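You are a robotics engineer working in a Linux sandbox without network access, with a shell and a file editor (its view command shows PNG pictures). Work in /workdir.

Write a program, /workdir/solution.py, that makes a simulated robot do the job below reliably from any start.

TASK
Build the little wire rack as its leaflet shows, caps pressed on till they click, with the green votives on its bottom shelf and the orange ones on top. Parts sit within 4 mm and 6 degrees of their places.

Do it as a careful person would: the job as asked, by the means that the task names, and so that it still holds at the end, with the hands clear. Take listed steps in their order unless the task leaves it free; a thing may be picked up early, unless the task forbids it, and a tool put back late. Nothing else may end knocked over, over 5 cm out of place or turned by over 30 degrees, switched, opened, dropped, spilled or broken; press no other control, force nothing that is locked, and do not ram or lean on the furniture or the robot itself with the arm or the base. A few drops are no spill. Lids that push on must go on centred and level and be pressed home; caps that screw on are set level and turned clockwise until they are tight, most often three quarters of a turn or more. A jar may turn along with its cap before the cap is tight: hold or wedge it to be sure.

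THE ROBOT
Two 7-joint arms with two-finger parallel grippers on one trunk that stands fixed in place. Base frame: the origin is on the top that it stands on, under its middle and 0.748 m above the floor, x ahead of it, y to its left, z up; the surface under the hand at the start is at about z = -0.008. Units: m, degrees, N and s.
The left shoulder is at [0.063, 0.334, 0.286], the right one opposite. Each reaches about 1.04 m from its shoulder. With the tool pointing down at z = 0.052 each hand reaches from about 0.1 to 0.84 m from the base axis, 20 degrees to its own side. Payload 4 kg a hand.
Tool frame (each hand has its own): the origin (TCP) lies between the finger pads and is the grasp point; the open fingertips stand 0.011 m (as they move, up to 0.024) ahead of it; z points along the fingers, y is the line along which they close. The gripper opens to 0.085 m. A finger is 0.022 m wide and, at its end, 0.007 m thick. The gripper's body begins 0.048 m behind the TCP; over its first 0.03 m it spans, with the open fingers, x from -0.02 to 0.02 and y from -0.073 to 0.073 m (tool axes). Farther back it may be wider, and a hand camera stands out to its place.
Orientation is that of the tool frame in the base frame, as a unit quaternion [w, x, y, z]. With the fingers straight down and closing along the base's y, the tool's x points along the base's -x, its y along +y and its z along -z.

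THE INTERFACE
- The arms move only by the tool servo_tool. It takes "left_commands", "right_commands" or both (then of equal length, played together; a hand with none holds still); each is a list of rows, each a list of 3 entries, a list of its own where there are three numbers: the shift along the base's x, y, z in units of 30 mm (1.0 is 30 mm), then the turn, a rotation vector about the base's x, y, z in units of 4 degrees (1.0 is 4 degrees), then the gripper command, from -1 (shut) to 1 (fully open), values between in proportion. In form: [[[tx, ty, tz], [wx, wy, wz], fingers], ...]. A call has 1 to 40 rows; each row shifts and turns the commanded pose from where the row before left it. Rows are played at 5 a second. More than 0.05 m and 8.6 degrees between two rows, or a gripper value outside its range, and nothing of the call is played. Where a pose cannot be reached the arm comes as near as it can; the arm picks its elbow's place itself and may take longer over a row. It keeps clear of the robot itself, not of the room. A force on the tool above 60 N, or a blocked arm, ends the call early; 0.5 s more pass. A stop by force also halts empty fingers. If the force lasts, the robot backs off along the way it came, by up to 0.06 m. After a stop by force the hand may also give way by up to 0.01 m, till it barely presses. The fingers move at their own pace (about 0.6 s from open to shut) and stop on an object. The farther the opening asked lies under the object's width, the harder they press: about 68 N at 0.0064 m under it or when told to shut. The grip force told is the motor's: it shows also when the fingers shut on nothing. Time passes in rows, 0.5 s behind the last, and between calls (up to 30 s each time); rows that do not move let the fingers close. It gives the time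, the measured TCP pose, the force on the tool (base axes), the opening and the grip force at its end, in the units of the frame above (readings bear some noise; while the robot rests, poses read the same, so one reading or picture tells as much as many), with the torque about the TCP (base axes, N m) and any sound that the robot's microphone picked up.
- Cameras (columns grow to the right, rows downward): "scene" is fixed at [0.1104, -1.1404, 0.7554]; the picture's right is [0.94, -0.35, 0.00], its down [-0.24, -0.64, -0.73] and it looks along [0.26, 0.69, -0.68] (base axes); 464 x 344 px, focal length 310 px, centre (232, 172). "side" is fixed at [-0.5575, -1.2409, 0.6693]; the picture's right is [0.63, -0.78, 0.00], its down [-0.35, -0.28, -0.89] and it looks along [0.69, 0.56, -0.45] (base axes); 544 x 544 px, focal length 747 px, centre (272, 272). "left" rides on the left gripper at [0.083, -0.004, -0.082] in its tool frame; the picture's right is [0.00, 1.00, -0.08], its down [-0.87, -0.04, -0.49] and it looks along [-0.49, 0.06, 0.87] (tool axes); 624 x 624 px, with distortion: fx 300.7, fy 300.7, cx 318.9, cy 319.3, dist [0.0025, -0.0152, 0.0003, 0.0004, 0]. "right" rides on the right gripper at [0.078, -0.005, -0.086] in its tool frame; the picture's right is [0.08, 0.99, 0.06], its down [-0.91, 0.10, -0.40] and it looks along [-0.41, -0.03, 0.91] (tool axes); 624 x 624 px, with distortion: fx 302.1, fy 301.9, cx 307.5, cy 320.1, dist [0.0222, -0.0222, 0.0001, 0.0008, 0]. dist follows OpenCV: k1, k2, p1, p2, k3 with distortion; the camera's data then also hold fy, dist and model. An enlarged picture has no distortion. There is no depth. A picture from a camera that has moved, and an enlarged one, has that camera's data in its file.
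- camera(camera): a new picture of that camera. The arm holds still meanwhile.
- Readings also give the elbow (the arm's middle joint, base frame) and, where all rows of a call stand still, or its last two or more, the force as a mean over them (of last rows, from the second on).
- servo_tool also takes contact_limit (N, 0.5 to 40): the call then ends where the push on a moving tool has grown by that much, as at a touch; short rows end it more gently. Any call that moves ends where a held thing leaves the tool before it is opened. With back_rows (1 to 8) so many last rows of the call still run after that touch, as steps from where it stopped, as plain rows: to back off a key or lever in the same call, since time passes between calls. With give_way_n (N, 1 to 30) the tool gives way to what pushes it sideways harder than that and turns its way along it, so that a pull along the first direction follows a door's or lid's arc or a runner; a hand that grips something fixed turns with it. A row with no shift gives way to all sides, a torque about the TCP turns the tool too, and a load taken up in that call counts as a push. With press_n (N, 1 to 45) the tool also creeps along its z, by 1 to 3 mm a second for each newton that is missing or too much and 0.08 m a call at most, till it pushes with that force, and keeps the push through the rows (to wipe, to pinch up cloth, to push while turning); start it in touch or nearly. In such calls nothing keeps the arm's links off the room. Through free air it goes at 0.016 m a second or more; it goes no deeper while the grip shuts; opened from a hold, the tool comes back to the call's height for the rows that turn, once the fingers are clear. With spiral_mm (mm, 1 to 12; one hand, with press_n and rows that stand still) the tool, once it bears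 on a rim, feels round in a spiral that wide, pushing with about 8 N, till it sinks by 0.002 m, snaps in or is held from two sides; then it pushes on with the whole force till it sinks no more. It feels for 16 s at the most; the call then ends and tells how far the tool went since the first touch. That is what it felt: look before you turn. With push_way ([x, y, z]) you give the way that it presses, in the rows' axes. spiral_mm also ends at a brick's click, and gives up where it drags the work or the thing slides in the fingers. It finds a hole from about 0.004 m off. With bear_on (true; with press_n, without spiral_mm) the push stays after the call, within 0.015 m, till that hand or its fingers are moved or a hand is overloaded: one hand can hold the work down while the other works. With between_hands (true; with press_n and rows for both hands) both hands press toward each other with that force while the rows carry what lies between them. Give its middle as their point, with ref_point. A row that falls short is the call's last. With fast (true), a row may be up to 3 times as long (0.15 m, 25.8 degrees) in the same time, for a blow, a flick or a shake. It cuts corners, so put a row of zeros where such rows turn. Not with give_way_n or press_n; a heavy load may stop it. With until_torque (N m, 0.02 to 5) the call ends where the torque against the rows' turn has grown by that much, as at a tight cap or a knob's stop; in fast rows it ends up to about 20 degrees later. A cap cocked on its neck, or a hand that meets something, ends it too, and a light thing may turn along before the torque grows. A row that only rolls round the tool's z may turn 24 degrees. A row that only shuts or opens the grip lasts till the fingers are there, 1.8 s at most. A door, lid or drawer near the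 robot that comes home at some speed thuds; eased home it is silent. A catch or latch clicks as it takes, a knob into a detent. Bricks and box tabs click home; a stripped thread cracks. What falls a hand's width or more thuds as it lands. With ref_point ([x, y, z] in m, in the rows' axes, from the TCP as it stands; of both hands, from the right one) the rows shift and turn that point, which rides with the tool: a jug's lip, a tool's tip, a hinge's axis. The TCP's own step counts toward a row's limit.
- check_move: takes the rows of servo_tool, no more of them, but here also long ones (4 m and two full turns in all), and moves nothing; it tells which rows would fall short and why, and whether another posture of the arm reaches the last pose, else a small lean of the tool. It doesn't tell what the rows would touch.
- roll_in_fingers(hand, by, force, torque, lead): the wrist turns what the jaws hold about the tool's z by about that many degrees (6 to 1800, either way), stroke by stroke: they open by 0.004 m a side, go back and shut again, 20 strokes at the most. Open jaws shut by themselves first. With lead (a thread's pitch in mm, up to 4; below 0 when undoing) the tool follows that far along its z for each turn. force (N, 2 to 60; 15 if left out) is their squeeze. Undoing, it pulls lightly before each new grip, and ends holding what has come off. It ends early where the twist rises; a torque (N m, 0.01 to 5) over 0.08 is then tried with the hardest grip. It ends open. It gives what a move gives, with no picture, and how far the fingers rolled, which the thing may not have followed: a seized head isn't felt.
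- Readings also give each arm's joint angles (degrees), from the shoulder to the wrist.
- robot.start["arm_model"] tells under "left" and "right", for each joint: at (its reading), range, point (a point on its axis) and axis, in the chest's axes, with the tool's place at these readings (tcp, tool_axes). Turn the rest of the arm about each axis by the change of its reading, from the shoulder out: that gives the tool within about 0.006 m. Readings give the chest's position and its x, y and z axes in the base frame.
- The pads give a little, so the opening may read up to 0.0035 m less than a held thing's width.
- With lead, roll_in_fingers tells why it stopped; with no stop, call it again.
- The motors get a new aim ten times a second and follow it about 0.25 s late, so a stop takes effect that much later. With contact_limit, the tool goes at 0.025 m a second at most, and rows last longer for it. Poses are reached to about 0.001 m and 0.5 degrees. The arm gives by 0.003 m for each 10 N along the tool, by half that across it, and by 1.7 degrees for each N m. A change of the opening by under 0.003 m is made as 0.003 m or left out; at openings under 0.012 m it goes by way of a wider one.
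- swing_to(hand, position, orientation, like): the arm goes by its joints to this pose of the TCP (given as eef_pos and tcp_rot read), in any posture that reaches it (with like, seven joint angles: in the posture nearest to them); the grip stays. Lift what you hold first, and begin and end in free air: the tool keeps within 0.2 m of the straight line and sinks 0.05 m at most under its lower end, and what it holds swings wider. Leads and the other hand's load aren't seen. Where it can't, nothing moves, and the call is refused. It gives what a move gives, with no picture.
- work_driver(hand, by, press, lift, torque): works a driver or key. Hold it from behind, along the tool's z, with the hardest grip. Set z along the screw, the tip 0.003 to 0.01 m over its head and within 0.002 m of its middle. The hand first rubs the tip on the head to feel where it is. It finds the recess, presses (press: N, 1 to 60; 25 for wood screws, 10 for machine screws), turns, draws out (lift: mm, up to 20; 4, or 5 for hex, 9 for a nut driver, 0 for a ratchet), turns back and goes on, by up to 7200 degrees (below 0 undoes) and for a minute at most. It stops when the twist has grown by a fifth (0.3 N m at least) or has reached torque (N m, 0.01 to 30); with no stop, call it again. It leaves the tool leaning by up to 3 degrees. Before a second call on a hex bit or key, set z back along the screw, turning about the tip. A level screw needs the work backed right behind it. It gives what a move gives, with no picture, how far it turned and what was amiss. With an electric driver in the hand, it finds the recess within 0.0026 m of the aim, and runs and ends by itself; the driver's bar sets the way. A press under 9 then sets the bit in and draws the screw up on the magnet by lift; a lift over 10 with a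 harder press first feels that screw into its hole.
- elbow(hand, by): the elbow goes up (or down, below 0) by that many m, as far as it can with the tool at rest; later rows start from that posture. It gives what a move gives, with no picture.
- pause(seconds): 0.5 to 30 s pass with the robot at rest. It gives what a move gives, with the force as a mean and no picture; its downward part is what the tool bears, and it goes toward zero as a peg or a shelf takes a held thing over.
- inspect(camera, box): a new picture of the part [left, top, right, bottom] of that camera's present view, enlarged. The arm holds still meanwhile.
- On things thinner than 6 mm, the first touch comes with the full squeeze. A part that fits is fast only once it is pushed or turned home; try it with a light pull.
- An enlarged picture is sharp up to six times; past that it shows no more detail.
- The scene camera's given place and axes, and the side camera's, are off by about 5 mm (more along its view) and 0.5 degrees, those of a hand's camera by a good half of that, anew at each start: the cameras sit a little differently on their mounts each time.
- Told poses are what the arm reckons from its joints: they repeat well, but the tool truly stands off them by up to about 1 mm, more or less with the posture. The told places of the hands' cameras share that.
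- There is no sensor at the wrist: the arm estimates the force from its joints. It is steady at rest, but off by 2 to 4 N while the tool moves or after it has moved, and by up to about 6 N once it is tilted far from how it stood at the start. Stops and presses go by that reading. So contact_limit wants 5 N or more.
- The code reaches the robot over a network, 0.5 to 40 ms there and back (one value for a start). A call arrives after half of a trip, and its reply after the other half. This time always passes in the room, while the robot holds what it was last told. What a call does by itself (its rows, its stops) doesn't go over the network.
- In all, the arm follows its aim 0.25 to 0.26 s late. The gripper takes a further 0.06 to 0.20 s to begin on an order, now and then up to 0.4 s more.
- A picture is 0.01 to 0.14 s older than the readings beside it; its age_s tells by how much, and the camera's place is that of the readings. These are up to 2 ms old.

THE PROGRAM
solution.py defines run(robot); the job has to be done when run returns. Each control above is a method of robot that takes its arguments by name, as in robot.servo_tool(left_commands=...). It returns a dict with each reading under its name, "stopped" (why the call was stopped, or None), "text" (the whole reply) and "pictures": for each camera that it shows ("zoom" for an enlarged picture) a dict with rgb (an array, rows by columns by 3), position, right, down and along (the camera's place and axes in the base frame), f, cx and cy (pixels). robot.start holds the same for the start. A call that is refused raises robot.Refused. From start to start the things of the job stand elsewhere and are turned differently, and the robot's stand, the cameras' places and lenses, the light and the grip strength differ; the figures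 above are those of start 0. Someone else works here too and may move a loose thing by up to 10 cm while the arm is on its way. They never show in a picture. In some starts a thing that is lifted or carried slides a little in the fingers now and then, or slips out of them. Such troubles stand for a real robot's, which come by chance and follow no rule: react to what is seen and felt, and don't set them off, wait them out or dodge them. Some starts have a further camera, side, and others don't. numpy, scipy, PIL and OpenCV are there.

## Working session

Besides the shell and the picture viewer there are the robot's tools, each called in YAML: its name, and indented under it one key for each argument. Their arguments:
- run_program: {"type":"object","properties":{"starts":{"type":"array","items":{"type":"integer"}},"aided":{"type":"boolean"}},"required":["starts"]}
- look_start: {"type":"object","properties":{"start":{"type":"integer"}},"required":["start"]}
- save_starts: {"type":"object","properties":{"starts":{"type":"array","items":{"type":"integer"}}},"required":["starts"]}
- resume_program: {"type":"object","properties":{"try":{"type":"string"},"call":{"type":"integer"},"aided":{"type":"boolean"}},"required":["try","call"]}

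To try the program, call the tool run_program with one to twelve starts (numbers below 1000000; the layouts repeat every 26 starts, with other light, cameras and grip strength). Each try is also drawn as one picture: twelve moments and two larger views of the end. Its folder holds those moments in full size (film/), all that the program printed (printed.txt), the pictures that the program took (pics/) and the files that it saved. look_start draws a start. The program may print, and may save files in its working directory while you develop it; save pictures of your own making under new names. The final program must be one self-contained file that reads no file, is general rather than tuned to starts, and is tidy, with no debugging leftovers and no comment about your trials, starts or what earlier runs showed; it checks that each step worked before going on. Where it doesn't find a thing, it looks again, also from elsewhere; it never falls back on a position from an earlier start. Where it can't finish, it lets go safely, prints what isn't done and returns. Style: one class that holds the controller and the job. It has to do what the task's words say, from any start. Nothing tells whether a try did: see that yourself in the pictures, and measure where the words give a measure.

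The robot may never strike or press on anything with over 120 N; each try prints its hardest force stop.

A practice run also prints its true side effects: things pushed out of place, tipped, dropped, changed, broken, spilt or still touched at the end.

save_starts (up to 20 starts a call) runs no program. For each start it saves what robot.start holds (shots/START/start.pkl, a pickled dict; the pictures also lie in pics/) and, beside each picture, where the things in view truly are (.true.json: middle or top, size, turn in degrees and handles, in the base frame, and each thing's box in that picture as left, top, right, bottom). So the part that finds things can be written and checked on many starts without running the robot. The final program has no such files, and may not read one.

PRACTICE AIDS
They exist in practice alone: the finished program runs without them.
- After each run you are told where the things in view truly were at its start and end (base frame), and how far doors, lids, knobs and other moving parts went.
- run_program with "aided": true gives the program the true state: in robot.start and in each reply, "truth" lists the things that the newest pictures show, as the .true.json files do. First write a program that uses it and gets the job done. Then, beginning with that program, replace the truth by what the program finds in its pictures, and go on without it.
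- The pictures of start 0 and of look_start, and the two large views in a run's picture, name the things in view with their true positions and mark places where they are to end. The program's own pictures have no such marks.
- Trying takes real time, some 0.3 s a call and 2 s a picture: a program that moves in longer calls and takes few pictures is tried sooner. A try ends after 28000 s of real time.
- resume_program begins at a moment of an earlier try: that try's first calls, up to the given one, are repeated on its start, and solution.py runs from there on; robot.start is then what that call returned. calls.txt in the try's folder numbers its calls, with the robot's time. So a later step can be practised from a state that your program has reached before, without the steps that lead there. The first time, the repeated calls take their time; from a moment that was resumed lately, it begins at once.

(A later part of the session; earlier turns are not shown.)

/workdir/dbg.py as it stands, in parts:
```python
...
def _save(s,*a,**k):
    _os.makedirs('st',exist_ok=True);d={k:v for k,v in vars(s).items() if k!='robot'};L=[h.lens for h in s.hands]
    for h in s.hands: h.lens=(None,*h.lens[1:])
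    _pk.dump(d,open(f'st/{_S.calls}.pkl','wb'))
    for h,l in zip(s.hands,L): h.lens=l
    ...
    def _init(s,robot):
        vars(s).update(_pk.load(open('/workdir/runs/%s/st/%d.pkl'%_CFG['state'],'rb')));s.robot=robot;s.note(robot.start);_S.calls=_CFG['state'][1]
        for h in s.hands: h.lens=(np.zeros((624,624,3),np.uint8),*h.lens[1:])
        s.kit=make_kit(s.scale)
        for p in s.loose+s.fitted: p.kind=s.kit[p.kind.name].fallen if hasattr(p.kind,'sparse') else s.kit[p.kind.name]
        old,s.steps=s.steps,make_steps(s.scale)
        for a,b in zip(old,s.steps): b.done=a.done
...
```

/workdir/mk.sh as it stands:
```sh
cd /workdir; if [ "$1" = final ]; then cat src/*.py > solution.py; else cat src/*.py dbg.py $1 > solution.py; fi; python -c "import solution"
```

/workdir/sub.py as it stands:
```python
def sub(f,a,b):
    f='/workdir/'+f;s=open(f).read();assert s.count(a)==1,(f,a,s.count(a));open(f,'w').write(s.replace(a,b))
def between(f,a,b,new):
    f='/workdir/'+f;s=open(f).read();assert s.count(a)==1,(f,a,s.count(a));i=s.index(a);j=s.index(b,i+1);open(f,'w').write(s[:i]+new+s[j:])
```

run_program:
  starts: [96,97,98,99,100,101,102,103,104,105,106,107]

```text
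start 96: the program crashed; ended at 104 s after 129 calls; force stops 0; side effects: none; picture: runs/024_start96/film.png
truly, at the start (base frame, m): footed wire shelf middle [0.225, -0.308, 0.012], turned -102.0 degrees; long post middle [0.358, -0.255, 0.065], turned -177.0 degrees; long post middle [0.381, -0.534, 0.065], turned 39.0 degrees; long post middle [0.344, -0.49, 0.065], turned -101.0 degrees; long post middle [0.357, -0.314, 0.065], turned -4.0 degrees; small wire shelf middle [0.191, -0.104, 0.002], turned -8.0 degrees; short post middle [0.37, -0.287, 0.052], turned 167.0 degrees; short post middle [0.387, -0.242, 0.052], turned 178.0 degrees; short post middle [0.415, -0.478, 0.052], turned -55.0 degrees; short post middle [0.371, -0.506, 0.052], turned 44.0 degrees; small wire shelf middle [0.206, -0.604, 0.002], turned 70.0 degrees; guard rail middle [0.42, -0.661, 0.02], turned 78.0 degrees; guard rail middle [0.384, -0.653, 0.02], turned 78.0 degrees; green votive middle [0.398, -0.399, 0.019], turned 53.0 degrees; green votive middle [0.409, 0.006, 0.019], turned 14.0 degrees; orange votive middle [0.278, 0.042, 0.019], turned -84.0 degrees
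truly, at the end (base frame, m): footed wire shelf middle [0.225, -0.308, 0.012], turned -102.0 degrees; long post middle [0.358, -0.255, 0.065], turned -177.0 degrees; long post middle [0.381, -0.534, 0.065], turned 39.0 degrees; long post middle [0.344, -0.49, 0.065], turned -101.0 degrees; long post middle [0.357, -0.314, 0.065], turned -4.0 degrees; small wire shelf middle [0.191, -0.104, 0.002], turned -8.0 degrees; short post middle [0.37, -0.287, 0.052], turned 167.0 degrees; short post middle [0.387, -0.242, 0.052], turned 178.0 degrees; short post middle [0.415, -0.478, 0.052], turned -55.0 degrees; short post middle [0.371, -0.506, 0.052], turned 44.0 degrees; small wire shelf middle [0.206, -0.604, 0.002], turned 70.0 degrees; guard rail middle [0.42, -0.661, 0.02], turned 78.0 degrees; guard rail middle [0.384, -0.653, 0.02], turned 78.0 degrees; green votive middle [0.398, -0.399, 0.019], turned 53.0 degrees; green votive middle [0.409, 0.006, 0.019], turned 14.0 degrees; orange votive middle [0.278, 0.042, 0.019], turned -84.0 degrees
Traceback (most recent call last):
  File "solution.py", line 2029, in run
    try: _run(_Rob(robot))
         ~~~~^^^^^^^^^^^^^
  File "solution.py", line 1935, in run
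    RackBuilder(robot).build()
    ~~~~~~~~~~~~~~~~~~~~~~~~^^
  File "solution.py", line 1923, in build
    self.assemble()
    ~~~~~~~~~~~~~^^
  File "solution.py", line 1910, in assemble
    part = self.fit(step, place)
  File "solution.py", line 1887, in fit
    if self.carry(plan, step):
       ~~~~~~~~~~^^^^^^^^^^^^
  File "solution.py", line 1949, in g
    if before: before(s,*a,**k)
               ~~~~~~^^^^^^^^^^
  File "solution.py", line 2007, in _cb
    _save(s);A=b.part.pose@b.spin@b.grip.pose;B=s.rack.pose@b.place@b.grip.pose
    ~~~~~^^^
  File "solution.py", line 2004, in _save
    _pk.dump(d,open(f'st/{_S.calls}.pkl','wb'))
    ~~~~~~~~^^^^^^^^^^^^^^^^^^^^^^^^^^^^^^^^^^^
_pickle.PicklingError: Can't pickle <class '<run_path>.Setback'>: import of module '<run_path>' failed

start 97: the program crashed; ended at 100 s after 129 calls; force stops 0; side effects: none; picture: runs/024_start97/film.png
truly, at the start (base frame, m): footed wire shelf middle [0.247, -0.223, 0.013], turned -106.0 degrees; long post middle [0.451, -0.142, 0.067], turned 150.0 degrees; long post middle [0.46, -0.185, 0.067], turned -45.0 degrees; long post middle [0.439, -0.335, 0.067], turned -109.0 degrees; long post middle [0.41, -0.147, 0.067], turned -108.0 degrees; small wire shelf middle [0.226, -0.011, 0.003], turned -161.0 degrees; short post middle [0.474, -0.335, 0.054], turned -172.0 degrees; short post middle [0.459, -0.369, 0.054], turned 84.0 degrees; short post middle [0.427, -0.372, 0.054], turned 142.0 degrees; short post middle [0.42, -0.183, 0.054], turned -116.0 degrees; small wire shelf middle [0.114, -0.509, 0.003], turned -165.0 degrees; guard rail middle [0.474, -0.478, 0.022], turned 87.0 degrees; guard rail middle [0.436, -0.476, 0.022], turned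 87.0 degrees; green votive middle [0.454, -0.254, 0.02], turned 18.0 degrees; green votive middle [0.489, 0.13, 0.02], turned 173.0 degrees; orange votive middle [0.408, 0.086, 0.02], turned -11.0 degrees
truly, at the end (base frame, m): footed wire shelf middle [0.247, -0.223, 0.013], turned -106.0 degrees; long post middle [0.451, -0.142, 0.067], turned 150.0 degrees; long post middle [0.46, -0.185, 0.067], turned -45.0 degrees; long post middle [0.439, -0.335, 0.067], turned -109.0 degrees; long post middle [0.41, -0.147, 0.067], turned -108.0 degrees; small wire shelf middle [0.226, -0.011, 0.003], turned -161.0 degrees; short post middle [0.474, -0.335, 0.054], turned -172.0 degrees; short post middle [0.459, -0.369, 0.054], turned 84.0 degrees; short post middle [0.427, -0.372, 0.054], turned 142.0 degrees; short post middle [0.42, -0.183, 0.054], turned -116.0 degrees; small wire shelf middle [0.114, -0.509, 0.003], turned -165.0 degrees; guard rail middle [0.474, -0.478, 0.022], turned 87.0 degrees; guard rail middle [0.436, -0.476, 0.022], turned 87.0 degrees; green votive middle [0.454, -0.254, 0.02], turned 18.0 degrees; green votive middle [0.489, 0.13, 0.02], turned 173.0 degrees; orange votive middle [0.408, 0.086, 0.02], turned -11.0 degrees
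Traceback (most recent call last):
  File "solution.py", line 2029, in run
    try: _run(_Rob(robot))
         ~~~~^^^^^^^^^^^^^
  File "solution.py", line 1935, in run
    RackBuilder(robot).build()
    ~~~~~~~~~~~~~~~~~~~~~~~~^^
  File "solution.py", line 1923, in build
    self.assemble()
    ~~~~~~~~~~~~~^^
  File "solution.py", line 1910, in assemble
    part = self.fit(step, place)
  File "solution.py", line 1887, in fit
    if self.carry(plan, step):
       ~~~~~~~~~~^^^^^^^^^^^^
  File "solution.py", line 1949, in g
    if before: before(s,*a,**k)
               ~~~~~~^^^^^^^^^^
  File "solution.py", line 2007, in _cb
    _save(s);A=b.part.pose@b.spin@b.grip.pose;B=s.rack.pose@b.place@b.grip.pose
    ~~~~~^^^
  File "solution.py", line 2004, in _save
    _pk.dump(d,open(f'st/{_S.calls}.pkl','wb'))
    ~~~~~~~~^^^^^^^^^^^^^^^^^^^^^^^^^^^^^^^^^^^
_pickle.PicklingError: Can't pickle <class '<run_path>.Setback'>: import of module '<run_path>' failed

start 98: the program crashed; ended at 102 s after 129 calls; force stops 0; side effects: none; picture: runs/024_start98/film.png
truly, at the start (base frame, m): footed wire shelf middle [0.282, -0.087, 0.014], turned -92.0 degrees; long post middle [0.385, -0.247, 0.067], turned -154.0 degrees; long post middle [0.436, -0.031, 0.067], turned 151.0 degrees; long post middle [0.416, -0.012, 0.067], turned -178.0 degrees; long post middle [0.423, -0.276, 0.067], turned -54.0 degrees; small wire shelf middle [0.335, 0.198, 0.004], turned -126.0 degrees; short post middle [0.454, -0.052, 0.054], turned -56.0 degrees; short post middle [0.478, 0.007, 0.054], turned -94.0 degrees; short post middle [0.42, -0.22, 0.054], turned 17.0 degrees; short post middle [0.446, -0.255, 0.054], turned -52.0 degrees; small wire shelf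 middle [0.23, -0.365, 0.004], turned 93.0 degrees; guard rail middle [0.514, -0.381, 0.022], turned 105.0 degrees; guard rail middle [0.478, -0.39, 0.022], turned 105.0 degrees; green votive middle [0.56, 0.151, 0.021], turned -108.0 degrees; green votive middle [0.536, 0.243, 0.021], turned -124.0 degrees; orange votive middle [0.469, 0.108, 0.021], turned -84.0 degrees
truly, at the end (base frame, m): footed wire shelf middle [0.282, -0.087, 0.014], turned -92.0 degrees; long post middle [0.385, -0.247, 0.067], turned -154.0 degrees; long post middle [0.436, -0.031, 0.067], turned 151.0 degrees; long post middle [0.416, -0.012, 0.067], turned -178.0 degrees; long post middle [0.423, -0.276, 0.067], turned -54.0 degrees; small wire shelf middle [0.335, 0.198, 0.004], turned -126.0 degrees; short post middle [0.454, -0.052, 0.054], turned -56.0 degrees; short post middle [0.478, 0.007, 0.054], turned -94.0 degrees; short post middle [0.42, -0.22, 0.054], turned 17.0 degrees; short post middle [0.446, -0.255, 0.054], turned -52.0 degrees; small wire shelf middle [0.23, -0.365, 0.004], turned 93.0 degrees; guard rail middle [0.514, -0.381, 0.022], turned 105.0 degrees; guard rail middle [0.478, -0.39, 0.022], turned 105.0 degrees; green votive middle [0.56, 0.151, 0.021], turned -108.0 degrees; green votive middle [0.536, 0.243, 0.021], turned -124.0 degrees; orange votive middle [0.469, 0.108, 0.021], turned -84.0 degrees
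Traceback (most recent call last):
  File "solution.py", line 2029, in run
    try: _run(_Rob(robot))
         ~~~~^^^^^^^^^^^^^
  File "solution.py", line 1935, in run
    RackBuilder(robot).build()
    ~~~~~~~~~~~~~~~~~~~~~~~~^^
  File "solution.py", line 1923, in build
    self.assemble()
    ~~~~~~~~~~~~~^^
  File "solution.py", line 1910, in assemble
    part = self.fit(step, place)
  File "solution.py", line 1887, in fit
    if self.carry(plan, step):
       ~~~~~~~~~~^^^^^^^^^^^^
  File "solution.py", line 1949, in g
    if before: before(s,*a,**k)
               ~~~~~~^^^^^^^^^^
  File "solution.py", line 2007, in _cb
    _save(s);A=b.part.pose@b.spin@b.grip.pose;B=s.rack.pose@b.place@b.grip.pose
    ~~~~~^^^
  File "solution.py", line 2004, in _save
    _pk.dump(d,open(f'st/{_S.calls}.pkl','wb'))
    ~~~~~~~~^^^^^^^^^^^^^^^^^^^^^^^^^^^^^^^^^^^
_pickle.PicklingError: Can't pickle <class '<run_path>.Setback'>: import of module '<run_path>' failed

start 99: the program crashed; ended at 106 s after 129 calls; force stops 0; side effects: none; picture: runs/024_start99/film.png
truly, at the start (base frame, m): footed wire shelf middle [0.31, -0.284, 0.018], turned -77.0 degrees; long post middle [0.48, -0.196, 0.077], turned -8.0 degrees; long post middle [0.509, -0.443, 0.077], turned -151.0 degrees; long post middle [0.439, -0.39, 0.077], turned -36.0 degrees; long post middle [0.476, -0.426, 0.077], turned -9.0 degrees; small wire shelf middle [0.172, -0.015, 0.007], turned -83.0 degrees; short post middle [0.516, -0.183, 0.062], turned -117.0 degrees; short post middle [0.533, -0.149, 0.062], turned 119.0 degrees; short post middle [0.467, -0.146, 0.062], turned -113.0 degrees; short post middle [0.481, -0.377, 0.062], turned -118.0 degrees; small wire shelf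 middle [0.278, -0.578, 0.007], turned -127.0 degrees; guard rail middle [0.583, -0.612, 0.027], turned 80.0 degrees; guard rail middle [0.543, -0.605, 0.027], turned 80.0 degrees; green votive middle [0.583, -0.009, 0.026], turned 123.0 degrees; green votive middle [0.446, 0.027, 0.026], turned 35.0 degrees; orange votive middle [0.338, 0.045, 0.026], turned 142.0 degrees
truly, at the end (base frame, m): footed wire shelf middle [0.31, -0.284, 0.018], turned -77.0 degrees; long post middle [0.48, -0.196, 0.077], turned -8.0 degrees; long post middle [0.509, -0.443, 0.077], turned -151.0 degrees; long post middle [0.439, -0.39, 0.077], turned -36.0 degrees; long post middle [0.476, -0.426, 0.077], turned -9.0 degrees; small wire shelf middle [0.172, -0.015, 0.007], turned -83.0 degrees; short post middle [0.516, -0.183, 0.062], turned -117.0 degrees; short post middle [0.533, -0.149, 0.062], turned 119.0 degrees; short post middle [0.467, -0.146, 0.062], turned -113.0 degrees; short post middle [0.481, -0.377, 0.062], turned -118.0 degrees; small wire shelf middle [0.278, -0.578, 0.007], turned -127.0 degrees; guard rail middle [0.583, -0.612, 0.027], turned 80.0 degrees; guard rail middle [0.543, -0.605, 0.027], turned 80.0 degrees; green votive middle [0.583, -0.009, 0.026], turned 123.0 degrees; green votive middle [0.446, 0.027, 0.026], turned 35.0 degrees; orange votive middle [0.338, 0.045, 0.026], turned 142.0 degrees
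Traceback (most recent call last):
  File "solution.py", line 2029, in run
    try: _run(_Rob(robot))
         ~~~~^^^^^^^^^^^^^
  File "solution.py", line 1935, in run
    RackBuilder(robot).build()
    ~~~~~~~~~~~~~~~~~~~~~~~~^^
  File "solution.py", line 1923, in build
    self.assemble()
    ~~~~~~~~~~~~~^^
  File "solution.py", line 1910, in assemble
    part = self.fit(step, place)
  File "solution.py", line 1887, in fit
    if self.carry(plan, step):
       ~~~~~~~~~~^^^^^^^^^^^^
  File "solution.py", line 1949, in g
    if before: before(s,*a,**k)
               ~~~~~~^^^^^^^^^^
  File "solution.py", line 2007, in _cb
    _save(s);A=b.part.pose@b.spin@b.grip.pose;B=s.rack.pose@b.place@b.grip.pose
    ~~~~~^^^
  File "solution.py", line 2004, in _save
    _pk.dump(d,open(f'st/{_S.calls}.pkl','wb'))
    ~~~~~~~~^^^^^^^^^^^^^^^^^^^^^^^^^^^^^^^^^^^
_pickle.PicklingError: Can't pickle <class '<run_path>.Setback'>: import of module '<run_path>' failed

start 100: the program crashed; ended at 104 s after 129 calls; force stops 0; side effects: none; picture: runs/024_start100/film.png
truly, at the start (base frame, m): footed wire shelf middle [0.292, -0.305, 0.01], turned -93.0 degrees; long post middle [0.368, -0.567, 0.066], turned 115.0 degrees; long post middle [0.371, -0.531, 0.066], turned 175.0 degrees; long post middle [0.434, -0.294, 0.066], turned -9.0 degrees; long post middle [0.337, -0.551, 0.066], turned -66.0 degrees; small wire shelf middle [0.231, -0.055, -0.001], turned 172.0 degrees; short post middle [0.481, -0.3, 0.052], turned 17.0 degrees; short post middle [0.489, -0.257, 0.052], turned -10.0 degrees; short post middle [0.437, -0.26, 0.052], turned 30.0 degrees; short post middle [0.351, -0.508, 0.052], turned -165.0 degrees; small wire shelf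 middle [0.039, -0.544, -0.001], turned 97.0 degrees; guard rail middle [0.429, -0.681, 0.018], turned 99.0 degrees; guard rail middle [0.39, -0.687, 0.018], turned 99.0 degrees; green votive middle [0.432, -0.395, 0.017], turned -121.0 degrees; green votive middle [0.403, -0.196, 0.017], turned -169.0 degrees; orange votive middle [0.484, -0.176, 0.017], turned -137.0 degrees
truly, at the end (base frame, m): footed wire shelf middle [0.292, -0.305, 0.01], turned -93.0 degrees; long post middle [0.368, -0.567, 0.066], turned 115.0 degrees; long post middle [0.371, -0.531, 0.066], turned 175.0 degrees; long post middle [0.434, -0.294, 0.066], turned -9.0 degrees; long post middle [0.337, -0.551, 0.066], turned -66.0 degrees; small wire shelf middle [0.231, -0.055, -0.001], turned 172.0 degrees; short post middle [0.481, -0.3, 0.052], turned 17.0 degrees; short post middle [0.489, -0.257, 0.052], turned -10.0 degrees; short post middle [0.437, -0.26, 0.052], turned 30.0 degrees; short post middle [0.351, -0.508, 0.052], turned -165.0 degrees; small wire shelf middle [0.039, -0.544, -0.001], turned 97.0 degrees; guard rail middle [0.429, -0.681, 0.018], turned 99.0 degrees; guard rail middle [0.39, -0.687, 0.018], turned 99.0 degrees; green votive middle [0.432, -0.395, 0.017], turned -121.0 degrees; green votive middle [0.403, -0.196, 0.017], turned -169.0 degrees; orange votive middle [0.484, -0.176, 0.017], turned -137.0 degrees
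Traceback (most recent call last):
  File "solution.py", line 2029, in run
    try: _run(_Rob(robot))
         ~~~~^^^^^^^^^^^^^
  File "solution.py", line 1935, in run
    RackBuilder(robot).build()
    ~~~~~~~~~~~~~~~~~~~~~~~~^^
  File "solution.py", line 1923, in build
    self.assemble()
    ~~~~~~~~~~~~~^^
  File "solution.py", line 1910, in assemble
    part = self.fit(step, place)
  File "solution.py", line 1887, in fit
    if self.carry(plan, step):
       ~~~~~~~~~~^^^^^^^^^^^^
  File "solution.py", line 1949, in g
    if before: before(s,*a,**k)
               ~~~~~~^^^^^^^^^^
  File "solution.py", line 2007, in _cb
    _save(s);A=b.part.pose@b.spin@b.grip.pose;B=s.rack.pose@b.place@b.grip.pose
    ~~~~~^^^
  File "solution.py", line 2004, in _save
    _pk.dump(d,open(f'st/{_S.calls}.pkl','wb'))
    ~~~~~~~~^^^^^^^^^^^^^^^^^^^^^^^^^^^^^^^^^^^
_pickle.PicklingError: Can't pickle <class '<run_path>.Setback'>: import of module '<run_path>' failed

start 101: the program crashed; ended at 112 s after 133 calls; force stops 0; side effects: none; picture: runs/024_start101/film.png
truly, at the start (base frame, m): footed wire shelf middle [0.229, -0.403, 0.015], turned 98.0 degrees; long post middle [0.53, -0.56, 0.072], turned -165.0 degrees; long post middle [0.473, -0.528, 0.072], turned -157.0 degrees; long post middle [0.411, -0.211, 0.072], turned -37.0 degrees; long post middle [0.442, -0.227, 0.072], turned -33.0 degrees; small wire shelf middle [0.199, -0.149, 0.005], turned -79.0 degrees; short post middle [0.395, -0.236, 0.058], turned -149.0 degrees; short post middle [0.517, -0.507, 0.058], turned 74.0 degrees; short post middle [0.365, -0.219, 0.058], turned 114.0 degrees; short post middle [0.5, -0.537, 0.058], turned 13.0 degrees; small wire shelf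 middle [0.273, -0.712, 0.005], turned -89.0 degrees; guard rail middle [0.523, -0.679, 0.024], turned 96.0 degrees; guard rail middle [0.483, -0.683, 0.024], turned 96.0 degrees; green votive middle [0.395, -0.329, 0.023], turned -57.0 degrees; green votive middle [0.486, -0.094, 0.023], turned -90.0 degrees; orange votive middle [0.517, -0.446, 0.023], turned -80.0 degrees
truly, at the end (base frame, m): footed wire shelf middle [0.229, -0.403, 0.015], turned 98.0 degrees; long post middle [0.53, -0.56, 0.072], turned -165.0 degrees; long post middle [0.473, -0.528, 0.072], turned -157.0 degrees; long post middle [0.411, -0.211, 0.072], turned -37.0 degrees; long post middle [0.442, -0.227, 0.072], turned -33.0 degrees; small wire shelf middle [0.199, -0.149, 0.005], turned -79.0 degrees; short post middle [0.395, -0.236, 0.058], turned -149.0 degrees; short post middle [0.517, -0.507, 0.058], turned 74.0 degrees; short post middle [0.365, -0.219, 0.058], turned 114.0 degrees; short post middle [0.5, -0.537, 0.058], turned 13.0 degrees; small wire shelf middle [0.273, -0.712, 0.005], turned -89.0 degrees; guard rail middle [0.523, -0.679, 0.024], turned 96.0 degrees; guard rail middle [0.483, -0.683, 0.024], turned 96.0 degrees; green votive middle [0.395, -0.329, 0.023], turned -57.0 degrees; green votive middle [0.486, -0.094, 0.023], turned -90.0 degrees; orange votive middle [0.517, -0.446, 0.023], turned -80.0 degrees
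Traceback (most recent call last):
  File "solution.py", line 2029, in run
    try: _run(_Rob(robot))
         ~~~~^^^^^^^^^^^^^
  File "solution.py", line 1935, in run
    RackBuilder(robot).build()
    ~~~~~~~~~~~~~~~~~~~~~~~~^^
  File "solution.py", line 1923, in build
    self.assemble()
    ~~~~~~~~~~~~~^^
  File "solution.py", line 1910, in assemble
    part = self.fit(step, place)
  File "solution.py", line 1887, in fit
    if self.carry(plan, step):
       ~~~~~~~~~~^^^^^^^^^^^^
  File "solution.py", line 1949, in g
    if before: before(s,*a,**k)
               ~~~~~~^^^^^^^^^^
  File "solution.py", line 2007, in _cb
    _save(s);A=b.part.pose@b.spin@b.grip.pose;B=s.rack.pose@b.place@b.grip.pose
    ~~~~~^^^
  File "solution.py", line 2004, in _save
    _pk.dump(d,open(f'st/{_S.calls}.pkl','wb'))
    ~~~~~~~~^^^^^^^^^^^^^^^^^^^^^^^^^^^^^^^^^^^
_pickle.PicklingError: Can't pickle <class '<run_path>.Setback'>: import of module '<run_path>' failed

start 102: the program crashed; ended at 114 s after 133 calls; force stops 0; side effects: none; picture: runs/024_start102/film.png
truly, at the start (base frame, m): footed wire shelf middle [0.172, 0.049, 0.012], turned 80.0 degrees; long post middle [0.478, 0.109, 0.066], turned -2.0 degrees; long post middle [0.491, -0.061, 0.066], turned 141.0 degrees; long post middle [0.448, -0.048, 0.066], turned 178.0 degrees; long post middle [0.42, 0.127, 0.066], turned 96.0 degrees; small wire shelf middle [0.205, 0.339, 0.002], turned -81.0 degrees; short post middle [0.429, 0.082, 0.053], turned -99.0 degrees; short post middle [0.415, -0.087, 0.053], turned 154.0 degrees; short post middle [0.449, -0.086, 0.053], turned -180.0 degrees; short post middle [0.453, 0.138, 0.053], turned -10.0 degrees; small wire shelf middle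 [0.302, -0.227, 0.002], turned -80.0 degrees; guard rail middle [0.476, -0.259, 0.02], turned 80.0 degrees; guard rail middle [0.439, -0.253, 0.02], turned 80.0 degrees; green votive middle [0.481, 0.009, 0.019], turned 152.0 degrees; green votive middle [0.538, 0.37, 0.019], turned 82.0 degrees; orange votive middle [0.376, 0.093, 0.019], turned 164.0 degrees
truly, at the end (base frame, m): footed wire shelf middle [0.172, 0.049, 0.012], turned 80.0 degrees; long post middle [0.478, 0.109, 0.066], turned -2.0 degrees; long post middle [0.491, -0.061, 0.066], turned 141.0 degrees; long post middle [0.448, -0.048, 0.066], turned 178.0 degrees; long post middle [0.42, 0.127, 0.066], turned 96.0 degrees; small wire shelf middle [0.205, 0.339, 0.002], turned -81.0 degrees; short post middle [0.429, 0.082, 0.053], turned -99.0 degrees; short post middle [0.415, -0.087, 0.053], turned 154.0 degrees; short post middle [0.449, -0.086, 0.053], turned -180.0 degrees; short post middle [0.453, 0.138, 0.053], turned -10.0 degrees; small wire shelf middle [0.302, -0.227, 0.002], turned -80.0 degrees; guard rail middle [0.476, -0.259, 0.02], turned 80.0 degrees; guard rail middle [0.439, -0.253, 0.02], turned 80.0 degrees; green votive middle [0.481, 0.009, 0.019], turned 152.0 degrees; green votive middle [0.538, 0.37, 0.019], turned 82.0 degrees; orange votive middle [0.376, 0.093, 0.019], turned 164.0 degrees
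Traceback (most recent call last):
  File "solution.py", line 2029, in run
    try: _run(_Rob(robot))
         ~~~~^^^^^^^^^^^^^
  File "solution.py", line 1935, in run
    RackBuilder(robot).build()
    ~~~~~~~~~~~~~~~~~~~~~~~~^^
  File "solution.py", line 1923, in build
    self.assemble()
    ~~~~~~~~~~~~~^^
  File "solution.py", line 1910, in assemble
    part = self.fit(step, place)
  File "solution.py", line 1887, in fit
    if self.carry(plan, step):
       ~~~~~~~~~~^^^^^^^^^^^^
  File "solution.py", line 1949, in g
    if before: before(s,*a,**k)
               ~~~~~~^^^^^^^^^^
  File "solution.py", line 2007, in _cb
    _save(s);A=b.part.pose@b.spin@b.grip.pose;B=s.rack.pose@b.place@b.grip.pose
    ~~~~~^^^
  File "solution.py", line 2004, in _save
    _pk.dump(d,open(f'st/{_S.calls}.pkl','wb'))
    ~~~~~~~~^^^^^^^^^^^^^^^^^^^^^^^^^^^^^^^^^^^
_pickle.PicklingError: Can't pickle <class '<run_path>.Setback'>: import of module '<run_path>' failed

start 103: the program crashed; ended at 179 s after 249 calls; force stops 0; side effects: none; picture: runs/024_start103/film.png
truly, at the start (base frame, m): footed wire shelf middle [0.242, -0.48, 0.01], turned -168.0 degrees; long post middle [0.528, -0.535, 0.068], turned 88.0 degrees; long post middle [0.488, -0.532, 0.068], turned -91.0 degrees; long post middle [0.425, -0.344, 0.068], turned -179.0 degrees; long post middle [0.446, -0.324, 0.068], turned 138.0 degrees; small wire shelf middle [0.23, -0.127, 0.0], turned -69.0 degrees; short post middle [0.525, -0.494, 0.054], turned -82.0 degrees; short post middle [0.437, -0.293, 0.054], turned -56.0 degrees; short post middle [0.401, -0.306, 0.054], turned -106.0 degrees; short post middle [0.476, -0.506, 0.054], turned -101.0 degrees; small wire shelf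 middle [0.327, -0.679, 0.0], turned 2.0 degrees; guard rail middle [0.555, -0.659, 0.019], turned 93.0 degrees; guard rail middle [0.515, -0.66, 0.019], turned 93.0 degrees; green votive middle [0.279, -0.325, 0.018], turned -67.0 degrees; green votive middle [0.48, -0.171, 0.018], turned 105.0 degrees; orange votive middle [0.518, -0.038, 0.018], turned 137.0 degrees
truly, at the end (base frame, m): footed wire shelf middle [0.242, -0.48, 0.01], turned -168.0 degrees; long post middle [0.528, -0.535, 0.068], turned 88.0 degrees; long post middle [0.488, -0.532, 0.068], turned -91.0 degrees; long post middle [0.425, -0.344, 0.068], turned -179.0 degrees; long post middle [0.446, -0.324, 0.068], turned 138.0 degrees; small wire shelf middle [0.23, -0.127, 0.0], turned -69.0 degrees; short post middle [0.525, -0.494, 0.054], turned -82.0 degrees; short post middle [0.437, -0.293, 0.054], turned -56.0 degrees; short post middle [0.401, -0.306, 0.054], turned -106.0 degrees; short post middle [0.476, -0.506, 0.054], turned -101.0 degrees; small wire shelf middle [0.327, -0.679, 0.0], turned 2.0 degrees; guard rail middle [0.555, -0.659, 0.019], turned 93.0 degrees; guard rail middle [0.515, -0.66, 0.019], turned 93.0 degrees; green votive middle [0.279, -0.325, 0.018], turned -67.0 degrees; green votive middle [0.48, -0.171, 0.018], turned 105.0 degrees; orange votive middle [0.518, -0.038, 0.018], turned 137.0 degrees
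Traceback (most recent call last):
  File "solution.py", line 2029, in run
    try: _run(_Rob(robot))
         ~~~~^^^^^^^^^^^^^
  File "solution.py", line 1935, in run
    RackBuilder(robot).build()
    ~~~~~~~~~~~~~~~~~~~~~~~~^^
  File "solution.py", line 1923, in build
    self.assemble()
    ~~~~~~~~~~~~~^^
  File "solution.py", line 1910, in assemble
    part = self.fit(step, place)
  File "solution.py", line 1887, in fit
    if self.carry(plan, step):
       ~~~~~~~~~~^^^^^^^^^^^^
  File "solution.py", line 1949, in g
    if before: before(s,*a,**k)
               ~~~~~~^^^^^^^^^^
  File "solution.py", line 2007, in _cb
    _save(s);A=b.part.pose@b.spin@b.grip.pose;B=s.rack.pose@b.place@b.grip.pose
    ~~~~~^^^
  File "solution.py", line 2004, in _save
    _pk.dump(d,open(f'st/{_S.calls}.pkl','wb'))
    ~~~~~~~~^^^^^^^^^^^^^^^^^^^^^^^^^^^^^^^^^^^
_pickle.PicklingError: Can't pickle <class '<run_path>.Setback'>: import of module '<run_path>' failed

start 104: the program crashed; ended at 81 s after 122 calls; force stops 0; side effects: none; picture: runs/024_start104/film.png
truly, at the start (base frame, m): footed wire shelf middle [0.325, -0.4, 0.01], turned -85.0 degrees; long post middle [0.447, -0.518, 0.069], turned 174.0 degrees; long post middle [0.493, -0.422, 0.069], turned -81.0 degrees; long post middle [0.454, -0.39, 0.069], turned 118.0 degrees; long post middle [0.516, -0.52, 0.069], turned -43.0 degrees; small wire shelf middle [0.275, -0.14, 0.0], turned -95.0 degrees; short post middle [0.492, -0.5, 0.055], turned 35.0 degrees; short post middle [0.495, -0.382, 0.055], turned 157.0 degrees; short post middle [0.462, -0.347, 0.055], turned 19.0 degrees; short post middle [0.458, -0.559, 0.055], turned -69.0 degrees; small wire shelf middle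 [0.121, -0.68, 0.0], turned -176.0 degrees; guard rail middle [0.542, -0.696, 0.019], turned 90.0 degrees; guard rail middle [0.501, -0.695, 0.019], turned 90.0 degrees; green votive middle [0.492, -0.092, 0.018], turned -81.0 degrees; green votive middle [0.481, -0.231, 0.018], turned -120.0 degrees; orange votive middle [0.401, -0.202, 0.018], turned -160.0 degrees
truly, at the end (base frame, m): footed wire shelf middle [0.325, -0.4, 0.01], turned -85.0 degrees; long post middle [0.447, -0.518, 0.069], turned 174.0 degrees; long post middle [0.493, -0.422, 0.069], turned -81.0 degrees; long post middle [0.454, -0.39, 0.069], turned 118.0 degrees; long post middle [0.516, -0.52, 0.069], turned -43.0 degrees; small wire shelf middle [0.275, -0.14, 0.0], turned -95.0 degrees; short post middle [0.492, -0.5, 0.055], turned 35.0 degrees; short post middle [0.495, -0.382, 0.055], turned 157.0 degrees; short post middle [0.462, -0.347, 0.055], turned 19.0 degrees; short post middle [0.458, -0.559, 0.055], turned -69.0 degrees; small wire shelf middle [0.121, -0.68, 0.0], turned -176.0 degrees; guard rail middle [0.542, -0.696, 0.019], turned 90.0 degrees; guard rail middle [0.501, -0.695, 0.019], turned 90.0 degrees; green votive middle [0.492, -0.092, 0.018], turned -81.0 degrees; green votive middle [0.481, -0.231, 0.018], turned -120.0 degrees; orange votive middle [0.401, -0.202, 0.018], turned -160.0 degrees
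Traceback (most recent call last):
  File "solution.py", line 2029, in run
    try: _run(_Rob(robot))
         ~~~~^^^^^^^^^^^^^
  File "solution.py", line 1935, in run
    RackBuilder(robot).build()
    ~~~~~~~~~~~~~~~~~~~~~~~~^^
  File "solution.py", line 1922, in build
    self.prepare()
    ~~~~~~~~~~~~^^
  File "solution.py", line 1905, in prepare
    self.clear_site()
    ~~~~~~~~~~~~~~~^^
  File "solution.py", line 1864, in clear_site
    self.carry(plan)
    ~~~~~~~~~~^^^^^^
  File "solution.py", line 1949, in g
    if before: before(s,*a,**k)
               ~~~~~~^^^^^^^^^^
  File "solution.py", line 2007, in _cb
    _save(s);A=b.part.pose@b.spin@b.grip.pose;B=s.rack.pose@b.place@b.grip.pose
    ~~~~~^^^
  File "solution.py", line 2004, in _save
    _pk.dump(d,open(f'st/{_S.calls}.pkl','wb'))
    ~~~~~~~~^^^^^^^^^^^^^^^^^^^^^^^^^^^^^^^^^^^
_pickle.PicklingError: Can't pickle <class '<run_path>.Setback'>: import of module '<run_path>' failed

start 105: the program crashed; ended at 104 s after 129 calls; force stops 0; side effects: none; picture: runs/024_start105/film.png
truly, at the start (base frame, m): footed wire shelf middle [0.241, -0.279, 0.012], turned 89.0 degrees; long post middle [0.432, -0.382, 0.069], turned -128.0 degrees; long post middle [0.479, -0.256, 0.069], turned 105.0 degrees; long post middle [0.425, -0.349, 0.069], turned 130.0 degrees; long post middle [0.385, -0.323, 0.069], turned 78.0 degrees; small wire shelf middle [0.261, -0.048, 0.002], turned -3.0 degrees; short post middle [0.399, -0.375, 0.055], turned -159.0 degrees; short post middle [0.492, -0.284, 0.055], turned -135.0 degrees; short post middle [0.442, -0.22, 0.055], turned 123.0 degrees; short post middle [0.458, -0.284, 0.055], turned -138.0 degrees; small wire shelf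 middle [0.185, -0.548, 0.002], turned 73.0 degrees; guard rail middle [0.459, -0.537, 0.021], turned 78.0 degrees; guard rail middle [0.42, -0.529, 0.021], turned 78.0 degrees; green votive middle [0.471, -0.014, 0.02], turned -97.0 degrees; green votive middle [0.609, -0.058, 0.02], turned 69.0 degrees; orange votive middle [0.431, -0.065, 0.02], turned 166.0 degrees
truly, at the end (base frame, m): footed wire shelf middle [0.241, -0.279, 0.012], turned 89.0 degrees; long post middle [0.432, -0.382, 0.069], turned -128.0 degrees; long post middle [0.479, -0.256, 0.069], turned 105.0 degrees; long post middle [0.425, -0.349, 0.069], turned 130.0 degrees; long post middle [0.385, -0.323, 0.069], turned 78.0 degrees; small wire shelf middle [0.261, -0.048, 0.002], turned -3.0 degrees; short post middle [0.399, -0.375, 0.055], turned -159.0 degrees; short post middle [0.492, -0.284, 0.055], turned -135.0 degrees; short post middle [0.442, -0.22, 0.055], turned 123.0 degrees; short post middle [0.458, -0.284, 0.055], turned -138.0 degrees; small wire shelf middle [0.185, -0.548, 0.002], turned 73.0 degrees; guard rail middle [0.459, -0.537, 0.021], turned 78.0 degrees; guard rail middle [0.42, -0.529, 0.021], turned 78.0 degrees; green votive middle [0.471, -0.014, 0.02], turned -97.0 degrees; green votive middle [0.609, -0.058, 0.02], turned 69.0 degrees; orange votive middle [0.431, -0.065, 0.02], turned 166.0 degrees
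Traceback (most recent call last):
  File "solution.py", line 2029, in run
    try: _run(_Rob(robot))
         ~~~~^^^^^^^^^^^^^
  File "solution.py", line 1935, in run
    RackBuilder(robot).build()
    ~~~~~~~~~~~~~~~~~~~~~~~~^^
  File "solution.py", line 1923, in build
    self.assemble()
    ~~~~~~~~~~~~~^^
  File "solution.py", line 1910, in assemble
    part = self.fit(step, place)
  File "solution.py", line 1887, in fit
    if self.carry(plan, step):
       ~~~~~~~~~~^^^^^^^^^^^^
  File "solution.py", line 1949, in g
    if before: before(s,*a,**k)
               ~~~~~~^^^^^^^^^^
  File "solution.py", line 2007, in _cb
    _save(s);A=b.part.pose@b.spin@b.grip.pose;B=s.rack.pose@b.place@b.grip.pose
    ~~~~~^^^
  File "solution.py", line 2004, in _save
    _pk.dump(d,open(f'st/{_S.calls}.pkl','wb'))
    ~~~~~~~~^^^^^^^^^^^^^^^^^^^^^^^^^^^^^^^^^^^
_pickle.PicklingError: Can't pickle <class '<run_path>.Setback'>: import of module '<run_path>' failed

start 106: the program crashed; ended at 115 s after 134 calls; force stops 0; side effects: none; picture: runs/024_start106/film.png
truly, at the start (base frame, m): footed wire shelf middle [0.26, -0.386, 0.008], turned -88.0 degrees; long post middle [0.379, -0.3, 0.064], turned 120.0 degrees; long post middle [0.407, -0.487, 0.064], turned 53.0 degrees; long post middle [0.423, -0.511, 0.064], turned -113.0 degrees; long post middle [0.36, -0.266, 0.064], turned -176.0 degrees; small wire shelf middle [0.224, -0.117, -0.003], turned -112.0 degrees; short post middle [0.43, -0.272, 0.05], turned -99.0 degrees; short post middle [0.388, -0.519, 0.05], turned 56.0 degrees; short post middle [0.398, -0.245, 0.05], turned -147.0 degrees; short post middle [0.371, -0.487, 0.05], turned 99.0 degrees; small wire shelf middle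 [0.246, -0.651, -0.003], turned -102.0 degrees; guard rail middle [0.468, -0.675, 0.016], turned 110.0 degrees; guard rail middle [0.431, -0.688, 0.016], turned 110.0 degrees; green votive middle [0.381, -0.36, 0.015], turned -43.0 degrees; green votive middle [0.475, -0.083, 0.015], turned -97.0 degrees; orange votive middle [0.45, -0.026, 0.015], turned -12.0 degrees
truly, at the end (base frame, m): footed wire shelf middle [0.26, -0.386, 0.008], turned -88.0 degrees; long post middle [0.379, -0.3, 0.064], turned 120.0 degrees; long post middle [0.407, -0.487, 0.064], turned 53.0 degrees; long post middle [0.423, -0.511, 0.064], turned -113.0 degrees; long post middle [0.36, -0.266, 0.064], turned -176.0 degrees; small wire shelf middle [0.224, -0.117, -0.003], turned -112.0 degrees; short post middle [0.43, -0.272, 0.05], turned -99.0 degrees; short post middle [0.388, -0.519, 0.05], turned 56.0 degrees; short post middle [0.398, -0.245, 0.05], turned -147.0 degrees; short post middle [0.371, -0.487, 0.05], turned 99.0 degrees; small wire shelf middle [0.246, -0.651, -0.003], turned -102.0 degrees; guard rail middle [0.468, -0.675, 0.016], turned 110.0 degrees; guard rail middle [0.431, -0.688, 0.016], turned 110.0 degrees; green votive middle [0.381, -0.36, 0.015], turned -43.0 degrees; green votive middle [0.475, -0.083, 0.015], turned -97.0 degrees; orange votive middle [0.45, -0.026, 0.015], turned -12.0 degrees
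Traceback (most recent call last):
  File "solution.py", line 2029, in run
    try: _run(_Rob(robot))
         ~~~~^^^^^^^^^^^^^
  File "solution.py", line 1935, in run
    RackBuilder(robot).build()
    ~~~~~~~~~~~~~~~~~~~~~~~~^^
  File "solution.py", line 1923, in build
    self.assemble()
    ~~~~~~~~~~~~~^^
  File "solution.py", line 1910, in assemble
    part = self.fit(step, place)
  File "solution.py", line 1887, in fit
    if self.carry(plan, step):
       ~~~~~~~~~~^^^^^^^^^^^^
  File "solution.py", line 1949, in g
    if before: before(s,*a,**k)
               ~~~~~~^^^^^^^^^^
  File "solution.py", line 2007, in _cb
    _save(s);A=b.part.pose@b.spin@b.grip.pose;B=s.rack.pose@b.place@b.grip.pose
    ~~~~~^^^
  File "solution.py", line 2004, in _save
    _pk.dump(d,open(f'st/{_S.calls}.pkl','wb'))
    ~~~~~~~~^^^^^^^^^^^^^^^^^^^^^^^^^^^^^^^^^^^
_pickle.PicklingError: Can't pickle <class '<run_path>.Setback'>: import of module '<run_path>' failed

start 107: the program crashed; ended at 108 s after 129 calls; force stops 0; side effects: none; picture: runs/024_start107/film.png
truly, at the start (base frame, m): footed wire shelf middle [0.267, -0.254, 0.012], turned -91.0 degrees; long post middle [0.461, -0.379, 0.072], turned -14.0 degrees; long post middle [0.433, -0.2, 0.072], turned -106.0 degrees; long post middle [0.441, -0.159, 0.072], turned -111.0 degrees; long post middle [0.395, -0.212, 0.072], turned -26.0 degrees; small wire shelf middle [0.204, 0.008, 0.001], turned 89.0 degrees; short post middle [0.393, -0.371, 0.058], turned -142.0 degrees; short post middle [0.41, -0.337, 0.058], turned 65.0 degrees; short post middle [0.405, -0.177, 0.058], turned 130.0 degrees; short post middle [0.442, -0.346, 0.058], turned -54.0 degrees; small wire shelf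 middle [0.167, -0.525, 0.001], turned -5.0 degrees; guard rail middle [0.462, -0.567, 0.022], turned 97.0 degrees; guard rail middle [0.42, -0.572, 0.022], turned 97.0 degrees; green votive middle [0.541, 0.086, 0.02], turned 180.0 degrees; green votive middle [0.433, -0.277, 0.02], turned 119.0 degrees; orange votive middle [0.469, -0.041, 0.02], turned -89.0 degrees
truly, at the end (base frame, m): footed wire shelf middle [0.267, -0.254, 0.012], turned -91.0 degrees; long post middle [0.461, -0.379, 0.072], turned -14.0 degrees; long post middle [0.433, -0.2, 0.072], turned -106.0 degrees; long post middle [0.441, -0.159, 0.072], turned -111.0 degrees; long post middle [0.395, -0.212, 0.072], turned -26.0 degrees; small wire shelf middle [0.204, 0.008, 0.001], turned 89.0 degrees; short post middle [0.393, -0.371, 0.058], turned -142.0 degrees; short post middle [0.41, -0.337, 0.058], turned 65.0 degrees; short post middle [0.405, -0.177, 0.058], turned 130.0 degrees; short post middle [0.442, -0.346, 0.058], turned -54.0 degrees; small wire shelf middle [0.167, -0.525, 0.001], turned -5.0 degrees; guard rail middle [0.462, -0.567, 0.022], turned 97.0 degrees; guard rail middle [0.42, -0.572, 0.022], turned 97.0 degrees; green votive middle [0.541, 0.086, 0.02], turned 180.0 degrees; green votive middle [0.433, -0.277, 0.02], turned 119.0 degrees; orange votive middle [0.469, -0.041, 0.02], turned -89.0 degrees
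Traceback (most recent call last):
  File "solution.py", line 2029, in run
    try: _run(_Rob(robot))
         ~~~~^^^^^^^^^^^^^
  File "solution.py", line 1935, in run
    RackBuilder(robot).build()
    ~~~~~~~~~~~~~~~~~~~~~~~~^^
  File "solution.py", line 1923, in build
    self.assemble()
    ~~~~~~~~~~~~~^^
  File "solution.py", line 1910, in assemble
    part = self.fit(step, place)
  File "solution.py", line 1887, in fit
    if self.carry(plan, step):
       ~~~~~~~~~~^^^^^^^^^^^^
  File "solution.py", line 1949, in g
    if before: before(s,*a,**k)
               ~~~~~~^^^^^^^^^^
  File "solution.py", line 2007, in _cb
    _save(s);A=b.part.pose@b.spin@b.grip.pose;B=s.rack.pose@b.place@b.grip.pose
    ~~~~~^^^
  File "solution.py", line 2004, in _save
    _pk.dump(d,open(f'st/{_S.calls}.pkl','wb'))
    ~~~~~~~~^^^^^^^^^^^^^^^^^^^^^^^^^^^^^^^^^^^
_pickle.PicklingError: Can't pickle <class '<run_path>.Setback'>: import of module '<run_path>' failed
```

```bash
cd /workdir && python - <<'EOF'
from sub import *
sub('dbg.py',"if k!='robot'}","if k not in('robot','troubles')}")
sub('dbg.py',"s.robot=robot;s.note","s.robot=robot;s.troubles=(Setback,robot.Refused);s.unclicked=0;s.note")
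EOF
rm -rf runs/024_*/pics; sh mk.sh
```

```text
(no output)
```

run_program:
  starts: [96]

```text
start 96: the program ran to its end; ended at 1015 s after 706 calls; force stops 0; side effects: none; picture: runs/025_start96/film.png
truly, at the start (base frame, m): footed wire shelf middle [0.225, -0.308, 0.012], turned -102.0 degrees; long post middle [0.358, -0.255, 0.065], turned -177.0 degrees; long post middle [0.381, -0.534, 0.065], turned 39.0 degrees; long post middle [0.344, -0.49, 0.065], turned -101.0 degrees; long post middle [0.357, -0.314, 0.065], turned -4.0 degrees; small wire shelf middle [0.191, -0.104, 0.002], turned -8.0 degrees; short post middle [0.37, -0.287, 0.052], turned 167.0 degrees; short post middle [0.387, -0.242, 0.052], turned 178.0 degrees; short post middle [0.415, -0.478, 0.052], turned -55.0 degrees; short post middle [0.371, -0.506, 0.052], turned 44.0 degrees; small wire shelf middle [0.206, -0.604, 0.002], turned 70.0 degrees; guard rail middle [0.42, -0.661, 0.02], turned 78.0 degrees; guard rail middle [0.384, -0.653, 0.02], turned 78.0 degrees; green votive middle [0.398, -0.399, 0.019], turned 53.0 degrees; green votive middle [0.409, 0.006, 0.019], turned 14.0 degrees; orange votive middle [0.278, 0.042, 0.019], turned -84.0 degrees
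truly, at the end (base frame, m): footed wire shelf middle [0.224, -0.308, 0.012], turned -102.0 degrees; long post middle [0.193, -0.201, 0.071], turned 171.0 degrees; long post middle [0.255, -0.415, 0.071], turned 34.0 degrees; long post middle [0.296, -0.223, 0.071], turned -53.0 degrees; long post middle [0.152, -0.393, 0.071], turned 43.0 degrees; small wire shelf middle [0.224, -0.308, 0.18], turned -102.0 degrees; short post middle [0.153, -0.393, 0.157], turned 124.0 degrees; short post middle [0.193, -0.201, 0.157], turned -147.0 degrees; short post middle [0.255, -0.415, 0.157], turned -52.0 degrees; short post middle [0.296, -0.223, 0.157], turned 93.0 degrees; small wire shelf middle [0.224, -0.308, 0.107], turned -102.0 degrees; guard rail middle [0.282, -0.319, 0.197], turned 78.0 degrees; guard rail middle [0.167, -0.296, 0.197], turned -102.0 degrees; green votive middle [0.231, -0.275, 0.038], turned 26.0 degrees; green votive middle [0.218, -0.342, 0.038], turned -13.0 degrees; orange votive middle [0.217, -0.341, 0.21], turned -142.0 degrees
The rack is built and stocked.
```

```bash
cd /workdir && grep -n "PLAN cap" runs/025_start96/log.txt | cut -c1-100; c=$(grep "PLAN cap" runs/025_start96/log.txt | tail -1 | cut -d'|' -f1); echo "{'state':('025_start96',$c),'then':'''
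for h in s.hands: h.opening=min(h.width,.085)*(h.width>.002);h.grip=None
s.loose=[p for p in s.loose if p.kind.name!='cap'];s.survey(frame((.4,-.43,.25)))'''}" > cfg.txt; cat cfg.txt; sh mk.sh
```

```text
399:470|610 PLAN cap right [ 321.7 -640.3   -4.0] cost 2.7 tilt 9 9 part 0 0 
434:502|663 PLAN cap right [ 502.0 -667.0   -4.2] cost 2.7 tilt 9 9 part 0 0 
468:533|714 PLAN cap right [ 541.1 -653.9   -4.2] cost 2.9 tilt 9 9 part 0 0 
501:563|773 PLAN cap right [ 320.3 -378.9   -3.9] cost 3.3 tilt 18 18 part 0 0 
{'state':('025_start96',563),'then':'''
for h in s.hands: h.opening=min(h.width,.085)*(h.width>.002);h.grip=None
s.loose=[p for p in s.loose if p.kind.name!='cap'];s.survey(frame((.4,-.43,.25)))'''}
```

resume_program:
  try: "023_start96"
  call: 605

```text
start 96: the program ran to its end; ended at 1152 s after 299 calls; force stops 0; side effects: none; picture: runs/026_start96/film.png
truly, at the start (base frame, m): footed wire shelf middle [0.225, -0.308, 0.012], turned -102.0 degrees; long post middle [0.358, -0.255, 0.065], turned -177.0 degrees; long post middle [0.381, -0.534, 0.065], turned 39.0 degrees; long post middle [0.344, -0.49, 0.065], turned -101.0 degrees; long post middle [0.357, -0.314, 0.065], turned -4.0 degrees; small wire shelf middle [0.191, -0.104, 0.002], turned -8.0 degrees; short post middle [0.37, -0.287, 0.052], turned 167.0 degrees; short post middle [0.387, -0.242, 0.052], turned 178.0 degrees; short post middle [0.415, -0.478, 0.052], turned -55.0 degrees; short post middle [0.371, -0.506, 0.052], turned 44.0 degrees; small wire shelf middle [0.206, -0.604, 0.002], turned 70.0 degrees; guard rail middle [0.42, -0.661, 0.02], turned 78.0 degrees; guard rail middle [0.384, -0.653, 0.02], turned 78.0 degrees; green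 votive middle [0.398, -0.399, 0.019], turned 53.0 degrees; green votive middle [0.409, 0.006, 0.019], turned 14.0 degrees; orange votive middle [0.278, 0.042, 0.019], turned -84.0 degrees
truly, at the end (base frame, m): footed wire shelf middle [0.224, -0.308, 0.012], turned -102.0 degrees; long post middle [0.192, -0.202, 0.071], turned 171.0 degrees; long post middle [0.153, -0.394, 0.071], turned 58.0 degrees; long post middle [0.255, -0.415, 0.071], turned -98.0 degrees; long post middle [0.295, -0.223, 0.071], turned 14.0 degrees; small wire shelf middle [0.224, -0.308, 0.18], turned -102.0 degrees; short post middle [0.295, -0.222, 0.157], turned -175.0 degrees; short post middle [0.255, -0.415, 0.157], turned 137.0 degrees; short post middle [0.192, -0.202, 0.157], turned 8.0 degrees; short post middle [0.152, -0.394, 0.157], turned 32.0 degrees; small wire shelf middle [0.224, -0.308, 0.107], turned -102.0 degrees; guard rail middle [0.42, -0.661, 0.02], turned 78.0 degrees; guard rail middle [0.384, -0.653, 0.02], turned 78.0 degrees; green votive middle [0.217, -0.34, 0.038], turned 45.0 degrees; green votive middle [0.231, -0.276, 0.038], turned -12.0 degrees; orange votive middle [0.278, 0.042, 0.019], turned -84.0 degrees
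Stopped: the rack is not to be found.
Not done: 1 x cap not fitted, 2 x rail not fitted, 2 x orange votive not fitted.
```

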